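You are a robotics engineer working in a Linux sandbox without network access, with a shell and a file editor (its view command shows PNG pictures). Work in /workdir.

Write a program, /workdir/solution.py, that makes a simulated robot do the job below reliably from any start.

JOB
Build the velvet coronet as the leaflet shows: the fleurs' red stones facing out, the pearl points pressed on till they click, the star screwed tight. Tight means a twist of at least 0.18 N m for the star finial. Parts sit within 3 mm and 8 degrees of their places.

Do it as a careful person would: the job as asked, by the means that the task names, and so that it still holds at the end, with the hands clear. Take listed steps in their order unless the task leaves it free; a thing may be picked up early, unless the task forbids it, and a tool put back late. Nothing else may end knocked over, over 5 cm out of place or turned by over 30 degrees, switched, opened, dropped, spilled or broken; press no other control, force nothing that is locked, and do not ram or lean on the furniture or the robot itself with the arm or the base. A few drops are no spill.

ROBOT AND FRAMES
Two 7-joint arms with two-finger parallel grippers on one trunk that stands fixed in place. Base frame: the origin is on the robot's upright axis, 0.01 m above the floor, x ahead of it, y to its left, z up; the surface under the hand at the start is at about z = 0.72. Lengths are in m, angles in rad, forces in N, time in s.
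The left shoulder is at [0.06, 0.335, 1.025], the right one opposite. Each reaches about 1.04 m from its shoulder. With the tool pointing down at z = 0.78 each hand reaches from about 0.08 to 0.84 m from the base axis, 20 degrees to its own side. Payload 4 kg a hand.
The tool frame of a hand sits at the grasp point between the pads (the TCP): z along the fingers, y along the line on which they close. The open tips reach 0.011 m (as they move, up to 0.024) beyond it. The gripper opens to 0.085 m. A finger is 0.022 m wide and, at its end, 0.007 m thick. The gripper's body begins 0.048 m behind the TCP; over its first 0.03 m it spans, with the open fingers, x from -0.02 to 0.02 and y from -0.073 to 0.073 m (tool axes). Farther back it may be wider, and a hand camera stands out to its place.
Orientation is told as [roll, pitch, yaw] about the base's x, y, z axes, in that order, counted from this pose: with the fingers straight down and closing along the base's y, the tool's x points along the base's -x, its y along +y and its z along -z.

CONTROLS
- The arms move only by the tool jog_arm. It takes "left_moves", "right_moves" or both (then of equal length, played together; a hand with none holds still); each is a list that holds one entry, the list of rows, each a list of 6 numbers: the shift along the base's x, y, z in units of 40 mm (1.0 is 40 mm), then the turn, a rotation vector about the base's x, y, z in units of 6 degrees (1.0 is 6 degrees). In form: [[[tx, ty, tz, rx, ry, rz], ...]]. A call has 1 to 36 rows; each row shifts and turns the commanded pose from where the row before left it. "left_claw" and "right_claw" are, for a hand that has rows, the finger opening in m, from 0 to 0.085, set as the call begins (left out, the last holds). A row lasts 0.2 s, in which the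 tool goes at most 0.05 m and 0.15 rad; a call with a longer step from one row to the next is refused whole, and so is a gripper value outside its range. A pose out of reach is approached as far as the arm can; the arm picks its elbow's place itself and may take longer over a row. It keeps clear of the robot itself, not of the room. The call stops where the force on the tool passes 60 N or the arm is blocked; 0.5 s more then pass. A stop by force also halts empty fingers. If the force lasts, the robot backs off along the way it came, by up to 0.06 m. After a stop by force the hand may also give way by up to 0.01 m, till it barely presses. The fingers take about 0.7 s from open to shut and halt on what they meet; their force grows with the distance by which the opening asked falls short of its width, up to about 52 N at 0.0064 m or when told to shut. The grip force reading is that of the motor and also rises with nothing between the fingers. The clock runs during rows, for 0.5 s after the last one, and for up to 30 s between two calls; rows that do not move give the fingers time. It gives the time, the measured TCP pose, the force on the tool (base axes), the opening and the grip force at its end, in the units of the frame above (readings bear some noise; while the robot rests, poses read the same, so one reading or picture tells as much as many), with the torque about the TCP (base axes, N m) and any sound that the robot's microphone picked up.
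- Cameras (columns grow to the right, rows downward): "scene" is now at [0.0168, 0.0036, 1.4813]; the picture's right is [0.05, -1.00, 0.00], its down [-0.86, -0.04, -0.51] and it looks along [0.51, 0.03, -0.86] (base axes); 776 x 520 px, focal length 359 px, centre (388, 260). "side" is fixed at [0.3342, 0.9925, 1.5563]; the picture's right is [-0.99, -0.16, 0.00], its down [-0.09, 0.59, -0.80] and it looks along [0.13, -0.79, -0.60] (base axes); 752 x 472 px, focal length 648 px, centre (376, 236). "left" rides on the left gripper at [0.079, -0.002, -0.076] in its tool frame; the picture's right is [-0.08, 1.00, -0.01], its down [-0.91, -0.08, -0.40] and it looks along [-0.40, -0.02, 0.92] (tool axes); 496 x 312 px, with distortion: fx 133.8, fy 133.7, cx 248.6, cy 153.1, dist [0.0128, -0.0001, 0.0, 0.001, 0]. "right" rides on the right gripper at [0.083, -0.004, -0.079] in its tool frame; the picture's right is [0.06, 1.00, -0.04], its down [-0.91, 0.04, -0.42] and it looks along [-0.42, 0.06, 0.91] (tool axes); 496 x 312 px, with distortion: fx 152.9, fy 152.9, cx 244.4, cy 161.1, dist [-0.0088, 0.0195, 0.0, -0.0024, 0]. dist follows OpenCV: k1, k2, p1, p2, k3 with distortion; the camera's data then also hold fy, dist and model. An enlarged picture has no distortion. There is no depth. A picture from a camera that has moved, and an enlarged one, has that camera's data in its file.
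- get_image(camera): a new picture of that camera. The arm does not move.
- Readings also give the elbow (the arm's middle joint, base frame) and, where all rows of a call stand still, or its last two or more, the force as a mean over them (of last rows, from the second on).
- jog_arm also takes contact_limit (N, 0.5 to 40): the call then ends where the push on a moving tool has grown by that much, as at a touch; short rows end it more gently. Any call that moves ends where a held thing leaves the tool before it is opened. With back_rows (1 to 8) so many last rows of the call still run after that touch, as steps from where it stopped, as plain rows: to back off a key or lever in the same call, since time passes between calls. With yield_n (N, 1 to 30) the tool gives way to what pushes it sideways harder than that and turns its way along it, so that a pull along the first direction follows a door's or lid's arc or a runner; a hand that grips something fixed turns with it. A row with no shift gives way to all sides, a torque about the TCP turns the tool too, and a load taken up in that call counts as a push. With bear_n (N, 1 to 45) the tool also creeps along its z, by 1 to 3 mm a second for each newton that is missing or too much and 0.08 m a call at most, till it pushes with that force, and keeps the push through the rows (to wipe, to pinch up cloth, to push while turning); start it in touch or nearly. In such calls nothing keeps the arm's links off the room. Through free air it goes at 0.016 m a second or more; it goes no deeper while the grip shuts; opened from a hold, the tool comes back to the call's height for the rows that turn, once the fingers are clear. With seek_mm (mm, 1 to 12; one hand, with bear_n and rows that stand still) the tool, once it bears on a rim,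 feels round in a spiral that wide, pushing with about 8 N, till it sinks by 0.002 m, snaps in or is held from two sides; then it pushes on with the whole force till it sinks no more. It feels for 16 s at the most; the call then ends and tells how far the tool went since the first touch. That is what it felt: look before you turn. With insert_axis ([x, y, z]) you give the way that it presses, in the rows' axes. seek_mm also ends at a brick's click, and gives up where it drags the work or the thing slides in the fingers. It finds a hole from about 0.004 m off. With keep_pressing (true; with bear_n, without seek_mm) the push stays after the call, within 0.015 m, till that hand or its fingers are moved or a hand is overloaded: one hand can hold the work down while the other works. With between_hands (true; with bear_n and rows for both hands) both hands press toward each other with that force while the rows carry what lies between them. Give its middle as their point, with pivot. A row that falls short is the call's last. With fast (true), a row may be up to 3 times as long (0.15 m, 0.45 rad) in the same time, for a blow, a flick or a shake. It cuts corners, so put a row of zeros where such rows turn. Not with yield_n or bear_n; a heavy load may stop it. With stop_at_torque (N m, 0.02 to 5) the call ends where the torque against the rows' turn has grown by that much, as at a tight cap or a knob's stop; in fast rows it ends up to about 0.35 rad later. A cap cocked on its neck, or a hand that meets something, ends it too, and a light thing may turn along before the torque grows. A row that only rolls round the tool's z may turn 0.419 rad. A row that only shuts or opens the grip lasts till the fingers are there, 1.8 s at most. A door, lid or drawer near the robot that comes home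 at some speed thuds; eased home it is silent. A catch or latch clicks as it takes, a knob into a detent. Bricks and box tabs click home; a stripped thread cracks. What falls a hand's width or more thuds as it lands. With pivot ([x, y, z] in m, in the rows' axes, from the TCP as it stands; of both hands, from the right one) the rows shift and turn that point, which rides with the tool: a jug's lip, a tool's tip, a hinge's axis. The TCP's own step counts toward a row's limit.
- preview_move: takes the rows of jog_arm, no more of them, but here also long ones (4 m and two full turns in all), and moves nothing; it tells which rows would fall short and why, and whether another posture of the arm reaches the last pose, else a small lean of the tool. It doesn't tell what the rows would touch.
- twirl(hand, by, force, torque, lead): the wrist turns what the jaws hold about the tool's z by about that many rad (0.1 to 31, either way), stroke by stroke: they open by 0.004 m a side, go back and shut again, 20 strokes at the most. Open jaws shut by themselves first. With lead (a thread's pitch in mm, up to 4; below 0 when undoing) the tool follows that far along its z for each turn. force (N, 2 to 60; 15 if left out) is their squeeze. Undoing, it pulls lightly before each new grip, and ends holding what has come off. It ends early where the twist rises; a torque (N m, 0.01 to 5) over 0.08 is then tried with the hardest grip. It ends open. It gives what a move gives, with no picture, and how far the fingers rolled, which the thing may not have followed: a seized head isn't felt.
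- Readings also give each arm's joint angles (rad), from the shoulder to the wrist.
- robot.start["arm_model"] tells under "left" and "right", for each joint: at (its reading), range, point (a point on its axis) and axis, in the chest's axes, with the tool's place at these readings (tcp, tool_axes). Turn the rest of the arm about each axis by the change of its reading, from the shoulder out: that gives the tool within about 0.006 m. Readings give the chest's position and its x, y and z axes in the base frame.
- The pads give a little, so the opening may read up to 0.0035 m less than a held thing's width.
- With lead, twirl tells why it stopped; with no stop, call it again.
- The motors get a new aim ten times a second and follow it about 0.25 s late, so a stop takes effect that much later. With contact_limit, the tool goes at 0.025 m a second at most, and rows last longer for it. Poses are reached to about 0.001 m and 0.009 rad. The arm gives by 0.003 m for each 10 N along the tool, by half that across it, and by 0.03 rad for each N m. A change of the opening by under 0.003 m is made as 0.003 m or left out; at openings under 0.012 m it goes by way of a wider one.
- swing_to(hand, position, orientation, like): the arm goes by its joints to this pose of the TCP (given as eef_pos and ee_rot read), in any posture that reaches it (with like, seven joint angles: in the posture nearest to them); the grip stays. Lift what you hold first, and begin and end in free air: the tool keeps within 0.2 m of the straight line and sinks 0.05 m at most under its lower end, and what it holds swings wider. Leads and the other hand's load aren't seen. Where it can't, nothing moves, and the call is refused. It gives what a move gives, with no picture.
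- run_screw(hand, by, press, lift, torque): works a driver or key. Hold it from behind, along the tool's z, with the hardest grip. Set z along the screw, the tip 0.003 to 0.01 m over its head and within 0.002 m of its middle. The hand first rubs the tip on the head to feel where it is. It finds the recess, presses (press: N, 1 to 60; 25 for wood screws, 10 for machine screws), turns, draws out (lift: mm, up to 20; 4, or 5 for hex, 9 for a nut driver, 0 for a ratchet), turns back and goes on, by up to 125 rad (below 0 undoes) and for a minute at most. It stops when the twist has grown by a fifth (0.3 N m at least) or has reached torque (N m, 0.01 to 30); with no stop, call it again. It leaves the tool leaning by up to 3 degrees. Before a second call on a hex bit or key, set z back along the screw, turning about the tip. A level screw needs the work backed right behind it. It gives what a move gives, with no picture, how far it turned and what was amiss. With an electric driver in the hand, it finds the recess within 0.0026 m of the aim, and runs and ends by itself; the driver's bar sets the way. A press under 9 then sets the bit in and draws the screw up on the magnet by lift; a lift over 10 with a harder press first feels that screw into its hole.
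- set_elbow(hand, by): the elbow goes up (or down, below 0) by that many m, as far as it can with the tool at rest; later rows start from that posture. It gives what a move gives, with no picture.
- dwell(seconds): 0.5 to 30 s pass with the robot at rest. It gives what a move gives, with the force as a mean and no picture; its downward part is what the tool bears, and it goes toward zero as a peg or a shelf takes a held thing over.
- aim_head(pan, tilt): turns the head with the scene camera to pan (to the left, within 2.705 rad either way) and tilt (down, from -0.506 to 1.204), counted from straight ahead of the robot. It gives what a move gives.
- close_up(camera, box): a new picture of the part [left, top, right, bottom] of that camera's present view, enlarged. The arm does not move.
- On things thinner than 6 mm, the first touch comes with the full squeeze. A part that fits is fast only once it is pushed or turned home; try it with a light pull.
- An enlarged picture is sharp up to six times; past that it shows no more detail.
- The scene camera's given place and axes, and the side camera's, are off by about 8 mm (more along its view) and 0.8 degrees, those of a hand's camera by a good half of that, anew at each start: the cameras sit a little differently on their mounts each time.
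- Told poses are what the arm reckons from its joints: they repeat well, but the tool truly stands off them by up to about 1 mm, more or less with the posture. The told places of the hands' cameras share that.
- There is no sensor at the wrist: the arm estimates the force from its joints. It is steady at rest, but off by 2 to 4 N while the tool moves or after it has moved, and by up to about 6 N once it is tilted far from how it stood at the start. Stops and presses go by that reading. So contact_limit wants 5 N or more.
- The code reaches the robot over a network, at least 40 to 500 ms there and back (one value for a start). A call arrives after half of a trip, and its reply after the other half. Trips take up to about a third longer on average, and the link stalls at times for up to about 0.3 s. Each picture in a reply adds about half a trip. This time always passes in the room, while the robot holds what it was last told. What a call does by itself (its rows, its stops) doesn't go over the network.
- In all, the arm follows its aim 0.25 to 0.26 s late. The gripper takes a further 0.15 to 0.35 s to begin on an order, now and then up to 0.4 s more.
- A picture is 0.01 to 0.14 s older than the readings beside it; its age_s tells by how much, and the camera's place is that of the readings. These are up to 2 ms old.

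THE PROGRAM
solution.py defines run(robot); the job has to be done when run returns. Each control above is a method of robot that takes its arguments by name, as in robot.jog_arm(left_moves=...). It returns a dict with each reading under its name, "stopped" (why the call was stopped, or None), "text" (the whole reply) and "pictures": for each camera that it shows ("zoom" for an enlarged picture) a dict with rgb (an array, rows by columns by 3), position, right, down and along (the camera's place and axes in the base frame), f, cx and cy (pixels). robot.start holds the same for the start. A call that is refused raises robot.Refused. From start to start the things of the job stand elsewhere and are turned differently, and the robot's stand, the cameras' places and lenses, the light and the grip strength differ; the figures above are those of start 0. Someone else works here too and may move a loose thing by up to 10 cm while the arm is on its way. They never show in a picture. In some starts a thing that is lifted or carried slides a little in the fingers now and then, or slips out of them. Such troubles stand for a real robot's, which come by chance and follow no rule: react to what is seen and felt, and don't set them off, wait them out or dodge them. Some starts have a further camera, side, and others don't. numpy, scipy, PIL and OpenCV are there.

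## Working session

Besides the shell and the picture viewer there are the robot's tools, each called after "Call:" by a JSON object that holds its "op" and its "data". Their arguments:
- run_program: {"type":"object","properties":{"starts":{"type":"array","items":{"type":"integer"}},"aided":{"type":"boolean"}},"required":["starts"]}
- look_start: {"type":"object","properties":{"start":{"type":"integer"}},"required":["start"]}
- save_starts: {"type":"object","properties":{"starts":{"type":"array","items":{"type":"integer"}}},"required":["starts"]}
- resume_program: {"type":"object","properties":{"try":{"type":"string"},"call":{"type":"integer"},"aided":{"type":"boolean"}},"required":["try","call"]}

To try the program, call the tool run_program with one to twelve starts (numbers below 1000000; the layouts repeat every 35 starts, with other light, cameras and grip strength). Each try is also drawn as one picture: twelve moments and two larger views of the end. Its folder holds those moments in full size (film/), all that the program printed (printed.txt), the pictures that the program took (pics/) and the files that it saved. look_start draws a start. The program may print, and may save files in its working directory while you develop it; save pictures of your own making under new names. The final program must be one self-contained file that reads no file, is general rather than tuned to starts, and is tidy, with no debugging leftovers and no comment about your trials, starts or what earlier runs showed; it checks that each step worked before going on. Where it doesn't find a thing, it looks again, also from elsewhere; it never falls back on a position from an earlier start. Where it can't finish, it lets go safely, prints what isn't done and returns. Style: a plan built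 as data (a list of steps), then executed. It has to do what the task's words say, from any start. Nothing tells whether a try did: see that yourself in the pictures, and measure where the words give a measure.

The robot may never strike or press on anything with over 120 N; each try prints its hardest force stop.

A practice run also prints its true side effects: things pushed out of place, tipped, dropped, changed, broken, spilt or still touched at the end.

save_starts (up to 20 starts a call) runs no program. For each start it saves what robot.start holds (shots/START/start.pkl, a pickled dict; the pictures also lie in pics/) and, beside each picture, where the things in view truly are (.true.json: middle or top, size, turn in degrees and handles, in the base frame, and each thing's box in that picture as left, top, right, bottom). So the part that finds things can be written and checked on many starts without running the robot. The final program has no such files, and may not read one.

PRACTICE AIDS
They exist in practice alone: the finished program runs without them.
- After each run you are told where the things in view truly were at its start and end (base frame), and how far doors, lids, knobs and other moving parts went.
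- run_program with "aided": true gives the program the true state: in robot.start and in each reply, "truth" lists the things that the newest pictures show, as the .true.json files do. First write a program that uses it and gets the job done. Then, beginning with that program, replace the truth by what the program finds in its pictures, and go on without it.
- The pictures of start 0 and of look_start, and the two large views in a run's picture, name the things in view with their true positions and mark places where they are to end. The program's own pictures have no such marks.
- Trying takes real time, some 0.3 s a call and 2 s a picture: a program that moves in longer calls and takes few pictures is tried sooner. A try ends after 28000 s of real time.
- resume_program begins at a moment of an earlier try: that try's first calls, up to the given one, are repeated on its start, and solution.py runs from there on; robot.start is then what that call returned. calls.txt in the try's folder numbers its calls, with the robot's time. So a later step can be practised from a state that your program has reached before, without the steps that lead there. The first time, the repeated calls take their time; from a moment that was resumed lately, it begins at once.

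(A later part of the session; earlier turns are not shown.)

Call:
{"op": "run_program", "data": {"starts": [147,148,149,150,151,152,153,154,155,156,157,158]}}

```text
start 147: the program ran to its end; ended at 1561 s after 682 calls; force stops 0; side effects: none; picture: runs/049_start147/film.png
truly, at the start (base frame, m): coronet band middle [0.454, 0.066, 0.809], turned -76.0 degrees; velvet dome middle [0.331, 0.258, 0.772], turned -76.0 degrees; silver arch middle [0.438, 0.285, 0.776], turned -76.0 degrees; gold arch middle [0.499, 0.3, 0.779], turned -76.0 degrees; gold fleur middle [0.39, -0.102, 0.766], turned 104.0 degrees; gold fleur middle [0.457, -0.085, 0.766], turned 104.0 degrees; gold fleur middle [0.524, -0.068, 0.766], turned 104.0 degrees; gold fleur middle [0.591, -0.051, 0.766], turned 104.0 degrees; gold collar middle [0.441, -0.216, 0.739], turned -76.0 degrees; blue orb middle [0.499, -0.299, 0.739], turned 139.0 degrees; pearl point middle [0.398, -0.218, 0.741], turned 162.0 degrees; pearl point middle [0.568, -0.296, 0.732], turned -113.0 degrees; pearl point middle [0.419, -0.287, 0.732], turned -118.0 degrees; pearl point middle [0.605, -0.108, 0.751], turned -76.0 degrees; star finial middle [0.599, -0.176, 0.753], turned -76.0 degrees; coronet leaflet middle [0.733, 0.164, 0.858], turned -72.0 degrees
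truly, at the end (base frame, m): coronet band middle [0.455, 0.065, 0.809], turned -77.0 degrees; velvet dome middle [0.455, 0.065, 0.791], turned 142.0 degrees; silver arch middle [0.456, 0.065, 0.796], turned 103.0 degrees; gold arch middle [0.456, 0.065, 0.799], turned -167.0 degrees; gold fleur middle [0.526, 0.081, 0.79], turned 13.0 degrees; gold fleur middle [0.471, -0.006, 0.79], turned -77.0 degrees; gold fleur middle [0.439, 0.137, 0.79], turned 104.0 degrees; gold fleur middle [0.384, 0.049, 0.79], turned -167.0 degrees; gold collar middle [0.455, 0.065, 0.844], turned 63.0 degrees; blue orb middle [0.455, 0.065, 0.863], turned 166.0 degrees; pearl point middle [0.416, 0.004, 0.793], turned 113.0 degrees; pearl point middle [0.493, 0.126, 0.794], turned 12.0 degrees; pearl point middle [0.394, 0.104, 0.793], turned 87.0 degrees; pearl point middle [0.516, 0.027, 0.794], turned -142.0 degrees; star finial middle [0.455, 0.065, 0.895], turned -159.0 degrees
The coronet is built.

start 148: the program ran to its end; ended at 1594 s after 861 calls; force stops 0; side effects: none; picture: runs/049_start148/film.png
truly, at the start (base frame, m): coronet band middle [0.479, 0.057, 0.808], turned -76.0 degrees; velvet dome middle [0.353, 0.253, 0.769], turned -76.0 degrees; silver arch middle [0.463, 0.281, 0.774], turned -76.0 degrees; gold arch middle [0.525, 0.297, 0.777], turned -76.0 degrees; gold fleur middle [0.406, -0.102, 0.762], turned 90.0 degrees; gold fleur middle [0.481, -0.098, 0.763], turned 104.0 degrees; gold fleur middle [0.55, -0.08, 0.763], turned 104.0 degrees; gold fleur middle [0.618, -0.063, 0.763], turned 104.0 degrees; gold collar middle [0.439, -0.218, 0.736], turned -32.0 degrees; blue orb middle [0.547, -0.212, 0.745], turned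 -76.0 degrees; pearl point middle [0.506, -0.284, 0.729], turned 29.0 degrees; pearl point middle [0.54, -0.252, 0.738], turned 27.0 degrees; pearl point middle [0.454, -0.297, 0.729], turned 178.0 degrees; pearl point middle [0.704, -0.245, 0.729], turned -77.0 degrees; star finial middle [0.595, -0.266, 0.728], turned 164.0 degrees; coronet board middle [0.479, 0.057, 0.734], turned -76.0 degrees
truly, at the end (base frame, m): coronet band middle [0.479, 0.057, 0.808], turned -76.0 degrees; velvet dome middle [0.479, 0.058, 0.789], turned 116.0 degrees; silver arch middle [0.48, 0.058, 0.794], turned 104.0 degrees; gold arch middle [0.48, 0.057, 0.797], turned 14.0 degrees; gold fleur middle [0.552, 0.075, 0.788], turned 13.0 degrees; gold fleur middle [0.497, -0.016, 0.788], turned -76.0 degrees; gold fleur middle [0.461, 0.13, 0.788], turned 104.0 degrees; gold fleur middle [0.406, 0.039, 0.788], turned -167.0 degrees; gold collar middle [0.48, 0.058, 0.844], turned 157.0 degrees; blue orb middle [0.48, 0.057, 0.862], turned 161.0 degrees; pearl point middle [0.517, 0.12, 0.791], turned 89.0 degrees; pearl point middle [0.542, 0.019, 0.791], turned 163.0 degrees; pearl point middle [0.416, 0.095, 0.791], turned -166.0 degrees; pearl point middle [0.441, -0.006, 0.791], turned 79.0 degrees; star finial middle [0.479, 0.057, 0.895], turned 75.0 degrees
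The coronet is built.

start 149: the program ran to its end; ended at 1387 s after 725 calls; force stops 0; side effects: none; picture: runs/049_start149/film.png
truly, at the start (base frame, m): coronet band middle [0.483, 0.073, 0.825], turned -95.0 degrees; velvet dome middle [0.427, 0.301, 0.786], turned -95.0 degrees; silver arch middle [0.54, 0.292, 0.791], turned -95.0 degrees; gold arch middle [0.604, 0.287, 0.794], turned -95.0 degrees; gold fleur middle [0.366, -0.043, 0.779], turned 99.0 degrees; gold fleur middle [0.436, -0.076, 0.78], turned 85.0 degrees; gold fleur middle [0.507, -0.081, 0.78], turned 85.0 degrees; gold fleur middle [0.578, -0.087, 0.78], turned 85.0 degrees; gold collar middle [0.373, -0.226, 0.753], turned 128.0 degrees; blue orb middle [0.448, -0.23, 0.762], turned 43.0 degrees; pearl point middle [0.356, -0.104, 0.755], turned 34.0 degrees; pearl point middle [0.336, -0.134, 0.755], turned 151.0 degrees; pearl point middle [0.382, -0.175, 0.755], turned -23.0 degrees; pearl point middle [0.586, -0.253, 0.755], turned -44.0 degrees; star finial middle [0.545, -0.212, 0.767], turned -95.0 degrees; coronet board middle [0.483, 0.073, 0.751], turned -95.0 degrees
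truly, at the end (base frame, m): coronet band middle [0.483, 0.073, 0.825], turned -94.0 degrees; velvet dome middle [0.484, 0.072, 0.806], turned 110.0 degrees; silver arch middle [0.483, 0.073, 0.811], turned -94.0 degrees; gold arch middle [0.483, 0.073, 0.814], turned -4.0 degrees; gold fleur middle [0.478, -0.002, 0.806], turned -93.0 degrees; gold fleur middle [0.407, 0.078, 0.806], turned 177.0 degrees; gold fleur middle [0.487, 0.148, 0.806], turned 87.0 degrees; gold fleur middle [0.558, 0.068, 0.806], turned -4.0 degrees; gold collar middle [0.483, 0.073, 0.861], turned 72.0 degrees; blue orb middle [0.483, 0.073, 0.88], turned -171.0 degrees; pearl point middle [0.428, 0.024, 0.809], turned 3.0 degrees; pearl point middle [0.434, 0.129, 0.809], turned 161.0 degrees; pearl point middle [0.532, 0.017, 0.809], turned -49.0 degrees; pearl point middle [0.539, 0.122, 0.809], turned 84.0 degrees; star finial middle [0.483, 0.073, 0.914], turned 51.0 degrees
The coronet is built.

start 150: the program ran to its end; ended at 1464 s after 689 calls; force stops 0; side effects: none; picture: runs/049_start150/film.png
truly, at the start (base frame, m): coronet band middle [0.453, 0.159, 0.805], turned -77.0 degrees; velvet dome middle [0.335, 0.35, 0.768], turned -77.0 degrees; silver arch middle [0.441, 0.375, 0.772], turned -77.0 degrees; gold arch middle [0.502, 0.39, 0.775], turned -77.0 degrees; gold fleur middle [0.377, 0.018, 0.76], turned 96.0 degrees; gold fleur middle [0.454, 0.009, 0.761], turned 103.0 degrees; gold fleur middle [0.52, 0.024, 0.761], turned 103.0 degrees; gold fleur middle [0.587, 0.04, 0.761], turned 103.0 degrees; gold collar middle [0.413, -0.197, 0.727], turned 163.0 degrees; blue orb middle [0.596, -0.151, 0.735], turned -128.0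 degrees; pearl point middle [0.482, -0.181, 0.729], turned 29.0 degrees; pearl point middle [0.528, -0.172, 0.729], turned -129.0 degrees; pearl point middle [0.534, -0.033, 0.747], turned -77.0 degrees; pearl point middle [0.6, -0.017, 0.747], turned -77.0 degrees; star finial middle [0.672, -0.097, 0.73], turned -171.0 degrees; coronet leaflet middle [0.72, 0.221, 0.855], turned -76.0 degrees
truly, at the end (base frame, m): coronet band middle [0.452, 0.162, 0.805], turned -78.0 degrees; velvet dome middle [0.452, 0.162, 0.787], turned -27.0 degrees; silver arch middle [0.453, 0.161, 0.791], turned -78.0 degrees; gold arch middle [0.452, 0.161, 0.794], turned 12.0 degrees; gold fleur middle [0.437, 0.233, 0.786], turned 101.0 degrees; gold fleur middle [0.523, 0.177, 0.786], turned 12.0 degrees; gold fleur middle [0.467, 0.091, 0.786], turned -78.0 degrees; gold fleur middle [0.381, 0.146, 0.786], turned -167.0 degrees; gold collar middle [0.453, 0.161, 0.84], turned -123.0 degrees; blue orb middle [0.453, 0.161, 0.858], turned 61.0 degrees; pearl point middle [0.413, 0.102, 0.789], turned -168.0 degrees; pearl point middle [0.392, 0.2, 0.789], turned -44.0 degrees; pearl point middle [0.491, 0.222, 0.789], turned 180.0 degrees; pearl point middle [0.512, 0.123, 0.789], turned 64.0 degrees; star finial middle [0.452, 0.162, 0.89], turned 64.0 degrees
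The coronet is built.

start 151: the program ran to its end; ended at 1799 s after 809 calls; force stops 0; side effects: none; picture: runs/049_start151/film.png
truly, at the start (base frame, m): coronet band middle [0.553, 0.009, 0.823], turned -97.0 degrees; velvet dome middle [0.507, 0.241, 0.784], turned -97.0 degrees; silver arch middle [0.621, 0.226, 0.788], turned -97.0 degrees; gold arch middle [0.72, 0.303, 0.787], turned 24.0 degrees; gold fleur middle [0.431, -0.143, 0.776], turned 94.0 degrees; gold fleur middle [0.498, -0.139, 0.777], turned 83.0 degrees; gold fleur middle [0.569, -0.148, 0.777], turned 83.0 degrees; gold fleur middle [0.641, -0.157, 0.777], turned 83.0 degrees; gold collar middle [0.493, -0.301, 0.75], turned 92.0 degrees; blue orb middle [0.518, -0.27, 0.759], turned -97.0 degrees; pearl point middle [0.387, -0.296, 0.752], turned -77.0 degrees; pearl point middle [0.433, -0.284, 0.752], turned 14.0 degrees; pearl point middle [0.408, -0.25, 0.752], turned 125.0 degrees; pearl point middle [0.633, -0.218, 0.762], turned -97.0 degrees; star finial middle [0.667, -0.319, 0.747], turned -41.0 degrees; coronet board middle [0.553, 0.009, 0.748], turned -97.0 degrees
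truly, at the end (base frame, m): coronet band middle [0.56, 0.012, 0.823], turned -99.0 degrees; velvet dome middle [0.561, 0.012, 0.804], turned 111.0 degrees; silver arch middle [0.56, 0.012, 0.809], turned 81.0 degrees; gold arch middle [0.56, 0.012, 0.812], turned -9.0 degrees; gold fleur middle [0.549, -0.063, 0.803], turned -99.0 degrees; gold fleur middle [0.635, 0.001, 0.803], turned -9.0 degrees; gold fleur middle [0.485, 0.023, 0.803], turned 171.0 degrees; gold fleur middle [0.572, 0.087, 0.803], turned 83.0 degrees; gold collar middle [0.56, 0.012, 0.859], turned 0.0 degrees; blue orb middle [0.56, 0.012, 0.878], turned -105.0 degrees; pearl point middle [0.5, -0.032, 0.806], turned -173.0 degrees; pearl point middle [0.516, 0.072, 0.806], turned 66.0 degrees; pearl point middle [0.621, 0.056, 0.806], turned -99.0 degrees; pearl point middle [0.605, -0.048, 0.806], turned -66.0 degrees; star finial middle [0.56, 0.012, 0.912], turned -160.0 degrees
The coronet is built.

start 152: the program ran to its end; ended at 1573 s after 792 calls; force stops 0; side effects: none; picture: runs/049_start152/film.png
truly, at the start (base frame, m): coronet band middle [0.64, 0.056, 0.82], turned -127.0 degrees; velvet dome middle [0.709, 0.266, 0.783], turned -127.0 degrees; silver arch middle [0.795, 0.202, 0.787], turned -127.0 degrees; gold arch middle [0.844, 0.166, 0.79], turned -127.0 degrees; gold fleur middle [0.468, -0.011, 0.776], turned 48.0 degrees; gold fleur middle [0.528, -0.039, 0.777], turned 53.0 degrees; gold fleur middle [0.582, -0.079, 0.777], turned 53.0 degrees; gold fleur middle [0.635, -0.119, 0.777], turned 53.0 degrees; gold collar middle [0.374, -0.108, 0.751], turned 99.0 degrees; blue orb middle [0.499, -0.258, 0.751], turned 76.0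 degrees; pearl point middle [0.479, -0.193, 0.753], turned -160.0 degrees; pearl point middle [0.385, -0.176, 0.745], turned -73.0 degrees; pearl point middle [0.365, -0.147, 0.745], turned -92.0 degrees; pearl point middle [0.42, -0.231, 0.745], turned 42.0 degrees; star finial middle [0.517, -0.3, 0.744], turned -127.0 degrees; coronet board middle [0.64, 0.056, 0.75], turned -127.0 degrees
truly, at the end (base frame, m): coronet band middle [0.641, 0.058, 0.82], turned -129.0 degrees; velvet dome middle [0.642, 0.057, 0.801], turned -135.0 degrees; silver arch middle [0.642, 0.058, 0.806], turned -129.0 degrees; gold arch middle [0.642, 0.058, 0.809], turned 141.0 degrees; gold fleur middle [0.697, 0.014, 0.801], turned -39.0 degrees; gold fleur middle [0.686, 0.114, 0.801], turned 52.0 degrees; gold fleur middle [0.597, 0.002, 0.801], turned -129.0 degrees; gold fleur middle [0.586, 0.102, 0.801], turned 141.0 degrees; gold collar middle [0.641, 0.058, 0.854], turned 8.0 degrees; blue orb middle [0.642, 0.058, 0.871], turned -105.0 degrees; pearl point middle [0.572, 0.05, 0.804], turned -113.0 degrees; pearl point middle [0.649, -0.012, 0.804], turned 171.0 degrees; pearl point middle [0.634, 0.127, 0.804], turned 170.0 degrees; pearl point middle [0.711, 0.066, 0.804], turned 141.0 degrees; star finial middle [0.641, 0.058, 0.903], turned -74.0 degrees
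The coronet is built.

start 153: the program ran to its end; ended at 1435 s after 736 calls; force stops 0; side effects: none; picture: runs/049_start153/film.png
truly, at the start (base frame, m): coronet band middle [0.623, 0.02, 0.822], turned -101.0 degrees; velvet dome middle [0.593, 0.242, 0.785], turned -101.0 degrees; silver arch middle [0.7, 0.222, 0.789], turned -101.0 degrees; gold arch middle [0.819, 0.269, 0.788], turned 177.0 degrees; gold fleur middle [0.5, -0.115, 0.778], turned 73.0 degrees; gold fleur middle [0.563, -0.115, 0.779], turned 79.0 degrees; gold fleur middle [0.629, -0.128, 0.779], turned 79.0 degrees; gold fleur middle [0.696, -0.141, 0.779], turned 79.0 degrees; gold collar middle [0.494, -0.226, 0.753], turned -101.0 degrees; blue orb middle [0.573, -0.272, 0.761], turned -52.0 degrees; pearl point middle [0.494, -0.148, 0.754], turned 138.0 degrees; pearl point middle [0.456, -0.206, 0.754], turned -83.0 degrees; pearl point middle [0.618, -0.185, 0.765], turned -101.0 degrees; pearl point middle [0.607, -0.339, 0.746], turned -8.0 degrees; star finial middle [0.721, -0.316, 0.745], turned -121.0 degrees; coronet board middle [0.623, 0.02, 0.751], turned -101.0 degrees
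truly, at the end (base frame, m): coronet band middle [0.626, 0.02, 0.822], turned -101.0 degrees; velvet dome middle [0.626, 0.02, 0.803], turned -70.0 degrees; silver arch middle [0.626, 0.02, 0.808], turned -101.0 degrees; gold arch middle [0.626, 0.021, 0.811], turned 169.0 degrees; gold fleur middle [0.612, -0.05, 0.803], turned -101.0 degrees; gold fleur middle [0.64, 0.092, 0.803], turned 79.0 degrees; gold fleur middle [0.555, 0.035, 0.803], turned 168.0 degrees; gold fleur middle [0.696, 0.006, 0.803], turned -11.0 degrees; gold collar middle [0.626, 0.02, 0.856], turned -19.0 degrees; blue orb middle [0.626, 0.02, 0.874], turned -12.0 degrees; pearl point middle [0.684, 0.06, 0.806], turned 95.0 degrees; pearl point middle [0.567, -0.019, 0.806], turned 96.0 degrees; pearl point middle [0.665, -0.038, 0.806], turned 43.0 degrees; pearl point middle [0.586, 0.079, 0.806], turned -149.0 degrees; star finial middle [0.626, 0.02, 0.906], turned 51.0 degrees
The coronet is built.

start 154: the program ran to its end; ended at 1818 s after 774 calls; force stops 0; side effects: none; picture: runs/049_start154/film.png
truly, at the start (base frame, m): coronet band middle [0.466, 0.047, 0.821], turned -79.0 degrees; velvet dome middle [0.357, 0.242, 0.784], turned -79.0 degrees; silver arch middle [0.464, 0.262, 0.789], turned -79.0 degrees; gold arch middle [0.524, 0.274, 0.792], turned -79.0 degrees; gold fleur middle [0.394, -0.114, 0.778], turned 101.0 degrees; gold fleur middle [0.46, -0.101, 0.778], turned 101.0 degrees; gold fleur middle [0.527, -0.089, 0.778], turned 101.0 degrees; gold fleur middle [0.593, -0.076, 0.778], turned 101.0 degrees; gold collar middle [0.406, -0.315, 0.744], turned -96.0 degrees; blue orb middle [0.525, -0.292, 0.752], turned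 11.0 degrees; pearl point middle [0.607, -0.262, 0.746], turned 23.0 degrees; pearl point middle [0.559, -0.242, 0.754], turned 115.0 degrees; pearl point middle [0.538, -0.146, 0.764], turned -79.0 degrees; pearl point middle [0.571, -0.288, 0.746], turned 53.0 degrees; star finial middle [0.677, -0.267, 0.745], turned 85.0 degrees; coronet leaflet middle [0.725, 0.204, 0.872], turned -75.0 degrees
truly, at the end (base frame, m): coronet band middle [0.466, 0.044, 0.821], turned -77.0 degrees; velvet dome middle [0.466, 0.044, 0.803], turned -102.0 degrees; silver arch middle [0.467, 0.044, 0.808], turned 103.0 degrees; gold arch middle [0.465, 0.043, 0.811], turned 13.0 degrees; gold fleur middle [0.536, 0.06, 0.803], turned 14.0 degrees; gold fleur middle [0.45, 0.114, 0.803], turned 102.0 degrees; gold fleur middle [0.482, -0.026, 0.803], turned -77.0 degrees; gold fleur middle [0.396, 0.027, 0.803], turned -167.0 degrees; gold collar middle [0.466, 0.043, 0.856], turned 160.0 degrees; blue orb middle [0.466, 0.043, 0.874], turned 167.0 degrees; pearl point middle [0.429, -0.016, 0.806], turned -121.0 degrees; pearl point middle [0.503, 0.104, 0.806], turned -137.0 degrees; pearl point middle [0.526, 0.006, 0.806], turned 23.0 degrees; pearl point middle [0.406, 0.081, 0.806], turned 59.0 degrees; star finial middle [0.466, 0.044, 0.905], turned -178.0 degrees
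truly, parts that move: teal mailer front wall turns from 90 (shut) to 0 (open) degrees: 0 at the start, 0 to 0 on the way, 0 at the end
The coronet is built.

start 155: the program ran to its end; ended at 1857 s after 832 calls; force stops 0; side effects: none; picture: runs/049_start155/film.png
truly, at the start (base frame, m): coronet band middle [0.572, -0.02, 0.813], turned -93.0 degrees; velvet dome middle [0.513, 0.196, 0.776], turned -93.0 degrees; silver arch middle [0.621, 0.19, 0.781], turned -93.0 degrees; gold arch middle [0.638, 0.283, 0.784], turned -3.0 degrees; gold fleur middle [0.461, -0.133, 0.769], turned 103.0 degrees; gold fleur middle [0.529, -0.162, 0.77], turned 87.0 degrees; gold fleur middle [0.597, -0.166, 0.77], turned 87.0 degrees; gold fleur middle [0.665, -0.17, 0.77], turned 87.0 degrees; gold collar middle [0.416, -0.294, 0.744], turned 159.0 degrees; blue orb middle [0.556, -0.285, 0.753], turned -93.0 degrees; pearl point middle [0.483, -0.353, 0.738], turned -112.0 degrees; pearl point middle [0.492, -0.33, 0.743], turned -64.0 degrees; pearl point middle [0.439, -0.218, 0.746], turned 35.0 degrees; pearl point middle [0.644, -0.363, 0.738], turned -100.0 degrees; star finial middle [0.618, -0.387, 0.737], turned 56.0 degrees; coronet board middle [0.572, -0.02, 0.743], turned -93.0 degrees
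truly, at the end (base frame, m): coronet band middle [0.573, -0.016, 0.813], turned -96.0 degrees; velvet dome middle [0.573, -0.015, 0.795], turned -37.0 degrees; silver arch middle [0.573, -0.016, 0.8], turned 84.0 degrees; gold arch middle [0.573, -0.015, 0.803], turned -6.0 degrees; gold fleur middle [0.566, -0.087, 0.795], turned -96.0 degrees; gold fleur middle [0.501, -0.009, 0.795], turned 174.0 degrees; gold fleur middle [0.645, -0.023, 0.795], turned -6.0 degrees; gold fleur middle [0.58, 0.056, 0.795], turned 84.0 degrees; gold collar middle [0.573, -0.016, 0.848], turned -115.0 degrees; blue orb middle [0.574, -0.015, 0.866], turned 90.0 degrees; pearl point middle [0.628, 0.029, 0.798], turned -10.0 degrees; pearl point middle [0.618, -0.07, 0.798], turned -38.0 degrees; pearl point middle [0.528, 0.039, 0.798], turned -110.0 degrees; pearl point middle [0.518, -0.06, 0.798], turned 148.0 degrees; star finial middle [0.573, -0.016, 0.897], turned -148.0 degrees
The coronet is built.

start 156: the simulator could not run this start; take another

start 157: the program ran to its end; ended at 2441 s after 1259 calls; force stops 0; side effects: none; picture: runs/049_start157/film.png
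truly, at the start (base frame, m): coronet band middle [0.574, 0.057, 0.816], turned -100.0 degrees; velvet dome middle [0.523, 0.385, 0.778], turned -158.0 degrees; silver arch middle [0.652, 0.266, 0.783], turned -100.0 degrees; gold arch middle [0.715, 0.255, 0.786], turned -100.0 degrees; gold fleur middle [0.439, -0.091, 0.771], turned 79.0 degrees; gold fleur middle [0.513, -0.084, 0.772], turned 80.0 degrees; gold fleur middle [0.582, -0.097, 0.772], turned 80.0 degrees; gold fleur middle [0.651, -0.109, 0.772], turned 80.0 degrees; gold collar middle [0.439, -0.151, 0.745], turned -129.0 degrees; blue orb middle [0.588, -0.291, 0.745], turned -164.0 degrees; pearl point middle [0.547, -0.256, 0.747], turned 2.0 degrees; pearl point middle [0.412, -0.279, 0.738], turned 73.0 degrees; pearl point middle [0.571, -0.156, 0.757], turned -100.0 degrees; pearl point middle [0.64, -0.168, 0.757], turned -100.0 degrees; star finial middle [0.671, -0.307, 0.737], turned 71.0 degrees; coronet board middle [0.574, 0.057, 0.743], turned -100.0 degrees
truly, at the end (base frame, m): coronet band middle [0.578, 0.063, 0.816], turned -101.0 degrees; velvet dome middle [0.578, 0.063, 0.798], turned -156.0 degrees; silver arch middle [0.579, 0.063, 0.803], turned -102.0 degrees; gold arch middle [0.578, 0.063, 0.805], turned -12.0 degrees; gold fleur middle [0.563, -0.01, 0.797], turned -102.0 degrees; gold fleur middle [0.651, 0.049, 0.797], turned -11.0 degrees; gold fleur middle [0.592, 0.136, 0.797], turned 78.0 degrees; gold fleur middle [0.505, 0.078, 0.797], turned 169.0 degrees; gold collar middle [0.578, 0.063, 0.852], turned -44.0 degrees; blue orb middle [0.578, 0.063, 0.871], turned 17.0 degrees; pearl point middle [0.517, 0.023, 0.8], turned 36.0 degrees; pearl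 point middle [0.537, 0.124, 0.8], turned 101.0 degrees; pearl point middle [0.618, 0.002, 0.8], turned 121.0 degrees; pearl point middle [0.639, 0.104, 0.8], turned -92.0 degrees; star finial middle [0.578, 0.063, 0.904], turned 111.0 degrees
truly, parts that move: teal mailer right inner wall turns from 90 (shut) to 0 (open) degrees: -0 at the start, -0 to -0 on the way, -0 at the end
The coronet is built.

start 158: the program ran to its end; ended at 1423 s after 649 calls; force stops 0; side effects: none; picture: runs/049_start158/film.png
truly, at the start (base frame, m): coronet band middle [0.588, 0.018, 0.817], turned -80.0 degrees; velvet dome middle [0.482, 0.217, 0.779], turned -80.0 degrees; silver arch middle [0.59, 0.236, 0.784], turned -80.0 degrees; gold arch middle [0.696, 0.333, 0.778], turned 130.0 degrees; gold fleur middle [0.511, -0.144, 0.773], turned 100.0 degrees; gold fleur middle [0.579, -0.132, 0.773], turned 100.0 degrees; gold fleur middle [0.646, -0.121, 0.773], turned 100.0 degrees; gold fleur middle [0.714, -0.109, 0.773], turned 100.0 degrees; gold collar middle [0.553, -0.261, 0.747], turned -80.0 degrees; blue orb middle [0.665, -0.287, 0.755], turned -42.0 degrees; pearl point middle [0.508, -0.218, 0.759], turned -108.0 degrees; pearl point middle [0.502, -0.19, 0.749], turned -167.0 degrees; pearl point middle [0.526, -0.348, 0.74], turned 62.0 degrees; pearl point middle [0.783, -0.295, 0.74], turned -102.0 degrees; star finial middle [0.713, -0.234, 0.761], turned -80.0 degrees; coronet board middle [0.588, 0.018, 0.745], turned -80.0 degrees
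truly, at the end (base frame, m): coronet band middle [0.585, 0.018, 0.817], turned -80.0 degrees; velvet dome middle [0.585, 0.017, 0.798], turned -59.0 degrees; silver arch middle [0.585, 0.017, 0.803], turned 99.0 degrees; gold arch middle [0.584, 0.018, 0.806], turned -170.0 degrees; gold fleur middle [0.572, 0.089, 0.798], turned 99.0 degrees; gold fleur middle [0.596, -0.054, 0.798], turned -80.0 degrees; gold fleur middle [0.657, 0.03, 0.798], turned 11.0 degrees; gold fleur middle [0.513, 0.006, 0.798], turned -171.0 degrees; gold collar middle [0.585, 0.018, 0.852], turned 9.0 degrees; blue orb middle [0.584, 0.018, 0.87], turned 170.0 degrees; pearl point middle [0.643, -0.024, 0.801], turned -91.0 degrees; pearl point middle [0.626, 0.076, 0.801], turned -155.0 degrees; pearl point middle [0.527, 0.059, 0.801], turned -17.0 degrees; pearl point middle [0.543, -0.041, 0.801], turned 7.0 degrees; star finial middle [0.585, 0.018, 0.902], turned -149.0 degrees
The coronet is built.
```

```bash
cd /workdir; cp solution.py bak/final049.py; ls runs/049_start157 | head; for d in runs/049_*; do echo "$d dwell=$(grep -c dwell $d/calls.txt) calls=$(wc -l < $d/calls.txt) $(grep -c -i thud $d/calls.txt)"; done; head -5 runs/049_start157/calls.txt; grep -n dwell runs/049_start157/calls.txt; cat runs/049_start157/printed.txt
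```

```text
calls.txt
film
film.png
pics
printed.txt
solution.py
runs/049_start147 dwell=0 calls=682 0
runs/049_start148 dwell=1 calls=861 0
runs/049_start149 dwell=0 calls=725 0
runs/049_start150 dwell=0 calls=689 0
runs/049_start151 dwell=2 calls=809 0
runs/049_start152 dwell=0 calls=792 0
runs/049_start153 dwell=0 calls=736 0
runs/049_start154 dwell=1 calls=774 0
runs/049_start155 dwell=0 calls=832 0
runs/049_start157 dwell=3 calls=1259 0
runs/049_start158 dwell=0 calls=649 0
1 1.9 s jog_arm
2 5.5 s swing_to
3 8.0 s jog_arm
4 12.1 s swing_to
5 12.2 s close_up
165:165 302.5 s dwell
508:508 1175.4 s dwell
614:614 1367.5 s dwell
The coronet is built.
```

View /workdir/runs/049_start157/film.png

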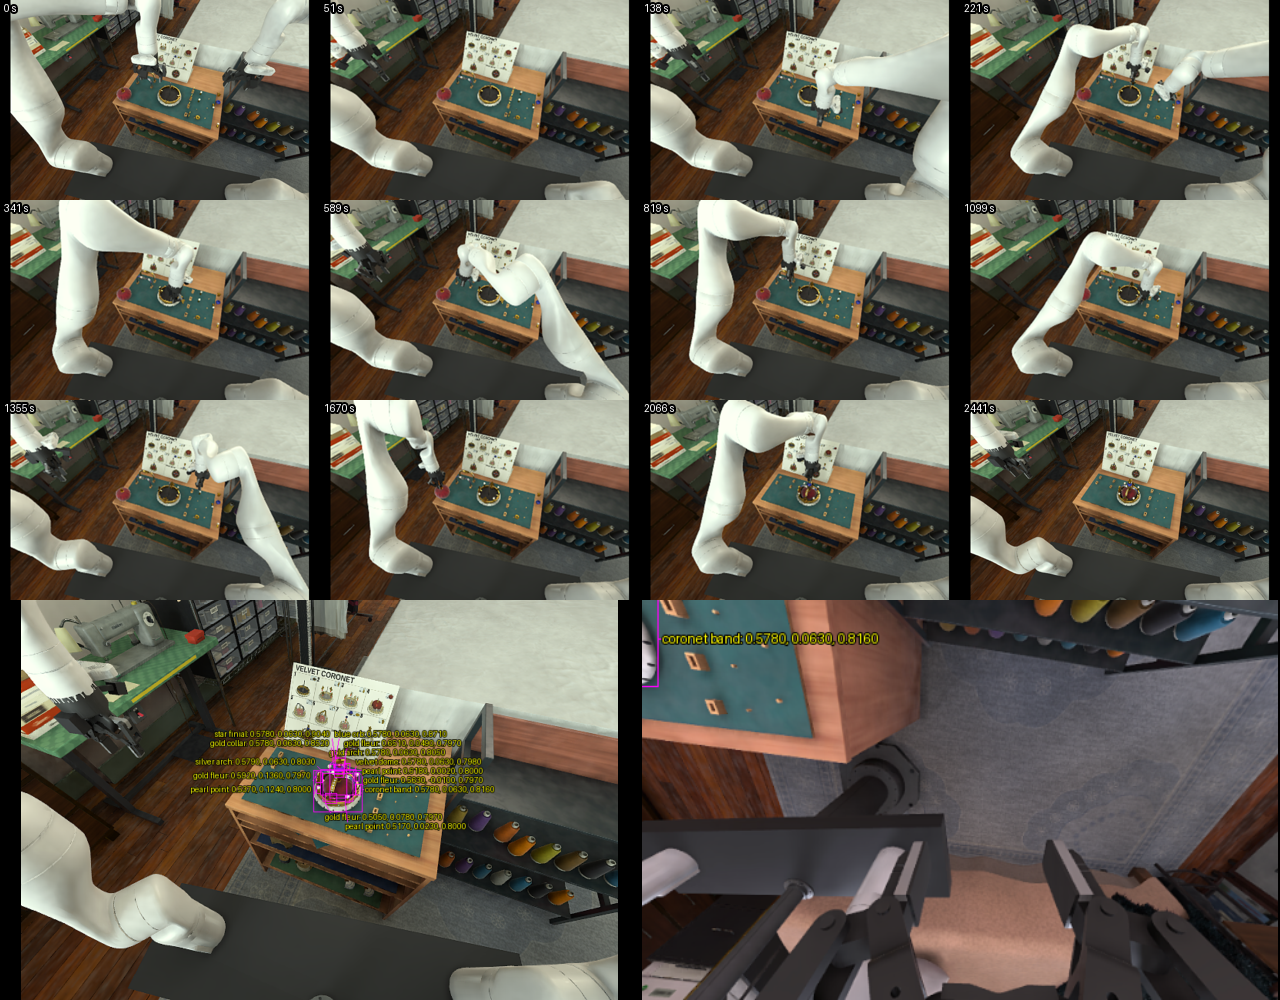

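```bash
cd /workdir && cat > /tmp/chk.py <<'E'
import numpy as np
D={147:((.455,.065,.809,-77),[(.526,.081,.79,13),(.471,-.006,.79,-77),(.439,.137,.79,104),(.384,.049,.79,-167)],[(.416,.004,.793),(.493,.126,.794),(.394,.104,.793),(.516,.027,.794)]),
148:((.479,.057,.808,-76),[(.552,.075,.788,13),(.497,-.016,.788,-76),(.461,.13,.788,104),(.406,.039,.788,-167)],[(.517,.12,.791),(.542,.019,.791),(.416,.095,.791),(.441,-.006,.791)]),
149:((.483,.073,.825,-94),[(.478,-.002,.806,-93),(.407,.078,.806,177),(.487,.148,.806,87),(.558,.068,.806,-4)],[(.428,.024,.809),(.434,.129,.809),(.532,.017,.809),(.539,.122,.809)]),
150:((.452,.162,.805,-78),[(.437,.233,.786,101),(.523,.177,.786,12),(.467,.091,.786,-78),(.381,.146,.786,-167)],[(.413,.102,.789),(.392,.2,.789),(.491,.222,.789),(.512,.123,.789)]),
151:((.56,.012,.823,-99),[(.549,-.063,.803,-99),(.635,.001,.803,-9),(.485,.023,.803,171),(.572,.087,.803,83)],[(.5,-.032,.806),(.516,.072,.806),(.621,.056,.806),(.605,-.048,.806)]),
152:((.641,.058,.82,-129),[(.697,.014,.801,-39),(.686,.114,.801,52),(.597,.002,.801,-129),(.586,.102,.801,141)],[(.572,.05,.804),(.649,-.012,.804),(.634,.127,.804),(.711,.066,.804)]),
153:((.626,.02,.822,-101),[(.612,-.05,.803,-101),(.64,.092,.803,79),(.555,.035,.803,168),(.696,.006,.803,-11)],[(.684,.06,.806),(.567,-.019,.806),(.665,-.038,.806),(.586,.079,.806)]),
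154:((.466,.044,.821,-77),[(.536,.06,.803,14),(.45,.114,.803,102),(.482,-.026,.803,-77),(.396,.027,.803,-167)],[(.429,-.016,.806),(.503,.104,.806),(.526,.006,.806),(.406,.081,.806)]),
155:((.573,-.016,.813,-96),[(.566,-.087,.795,-96),(.501,-.009,.795,174),(.645,-.023,.795,-6),(.58,.056,.795,84)],[(.628,.029,.798),(.618,-.07,.798),(.528,.039,.798),(.518,-.06,.798)]),
157:((.578,.063,.816,-101),[(.563,-.01,.797,-102),(.651,.049,.797,-11),(.592,.136,.797,78),(.505,.078,.797,169)],[(.517,.023,.8),(.537,.124,.8),(.618,.002,.8),(.639,.104,.8)]),
158:((.585,.018,.817,-80),[(.572,.089,.798,99),(.596,-.054,.798,-80),(.657,.03,.798,11),(.513,.006,.798,-171)],[(.643,-.024,.801),(.626,.076,.801),(.527,.059,.801),(.543,-.041,.801)])}
for k,(b,F,P) in D.items():
    F=np.array(F);P=np.array(P);b=np.array(b)
    d=F[:,:2]-b[:2]; e=(F[:,3]-np.degrees(np.arctan2(d[:,1],d[:,0]))+180)%360-180
    print(k,'fleur facing err',np.abs(e).max().round(1),'r spread mm',np.ptp(np.hypot(*d.T)*1e3).round(1),'pearl r spread',np.ptp(np.hypot(*(P[:,:2]-b[:2]).T)*1e3).round(1),'dz',set(((F[:,2]-b[2])*1e3).round().tolist()),set(((P[:,2]-b[2])*1e3).round().tolist()))
E
python /tmp/chk.py; grep -n -B12 -A6 "dwell" solution.py | head -90; grep -n -i -E "torque|TIGHT" solution.py | head -20; cmp solution.py runs/049_start157/solution.py && echo same
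```

```text
147 fleur facing err 1.5 r spread mm 1.0 pearl r spread 0.5 dz {-19.0} {-16.0, -15.0}
148 fleur facing err 0.9 r spread mm 0.0 pearl r spread 0.0 dz {-20.0} {-17.0}
149 fleur facing err 0.8 r spread mm 1.1 pearl r spread 0.7 dz {-19.0} {-16.0}
150 fleur facing err 0.9 r spread mm 0.2 pearl r spread 0.5 dz {-19.0} {-16.0}
151 fleur facing err 2.1 r spread mm 0.2 pearl r spread 0.8 dz {-20.0} {-17.0}
152 fleur facing err 0.8 r spread mm 1.4 pearl r spread 1.1 dz {-19.0} {-16.0}
153 fleur facing err 0.3 r spread mm 2.0 pearl r spread 1.4 dz {-19.0} {-16.0}
154 fleur facing err 1.1 r spread mm 0.2 pearl r spread 0.5 dz {-18.0} {-15.0}
155 fleur facing err 0.4 r spread mm 1.0 pearl r spread 0.8 dz {-18.0} {-15.0}
157 fleur facing err 1.1 r spread mm 0.2 pearl r spread 0.6 dz {-19.0} {-16.0}
158 fleur facing err 1.5 r spread mm 0.8 pearl r spread 1.4 dz {-19.0} {-16.0}
2367-    # whole steps
2368-
2369-    def take_stock(self, step):
2370-        """Deals with a part that a hand had when a try failed.
2371-
2372-        A grip that fails twice is given up. A part that has slid up behind the pads is to be
2373-        let out with the fingers wide open. One that has slipped out is looked for in its seat
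2374-        if it was over it, and else all round.
2375-        """
2376-        arm, seat = self.holder(), self.seat(step)
2377-        if not arm:
2378-            return
2379:        self.rig.call("dwell", seconds=0.5)
2380-        if not arm.has_lost_hold:
2381-            arm.grip = self.doubted_grip = replace(arm.grip, use="shift" if arm.grip is self.doubted_grip else arm.grip.use)
2382-        elif arm.opening > arm.grip.shut + 1.5 * MM:
2383-            arm.take(arm.load, replace(arm.grip, use="shift", width=WIDE_OPEN - 0.014))
2384-        elif length((arm.load.pose - seat)[:2, 3]) < 0.01:
2385-            frame = pose(seat[:3, 3]) @ turn(z=heading(arm.load.pose))
1366:        """The ways that keep a margin, which is smaller only over a tight spot at either end. Roomy ones come first."""
1967:        """The best way to pick the part up, if need be with a grip that only gets it out of a tight spot."""
2017:TIGHT = 0.5
2340:    def tighten(self, arm):
2341:        """Turns on in small steps, and tells whether the load has got tight in them."""
2343:        torques = [0]
2344:        while len(torques) < 10 and np.mean(torques[-2:]) < TIGHT:
2346:            torques.append(arm.reading("ft_torque")[2])
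2348:        return np.mean(torques[-2:]) >= TIGHT
2351:        """Screws a part down stroke by stroke, bearing on it so that the band stays put, till it is tight."""
2358:            if snug and self.tighten(arm):
2362:            snug = self.twist(arm, angle, stop_at_torque=0.25)
2365:        raise Trouble("it does not get tight")
same
```

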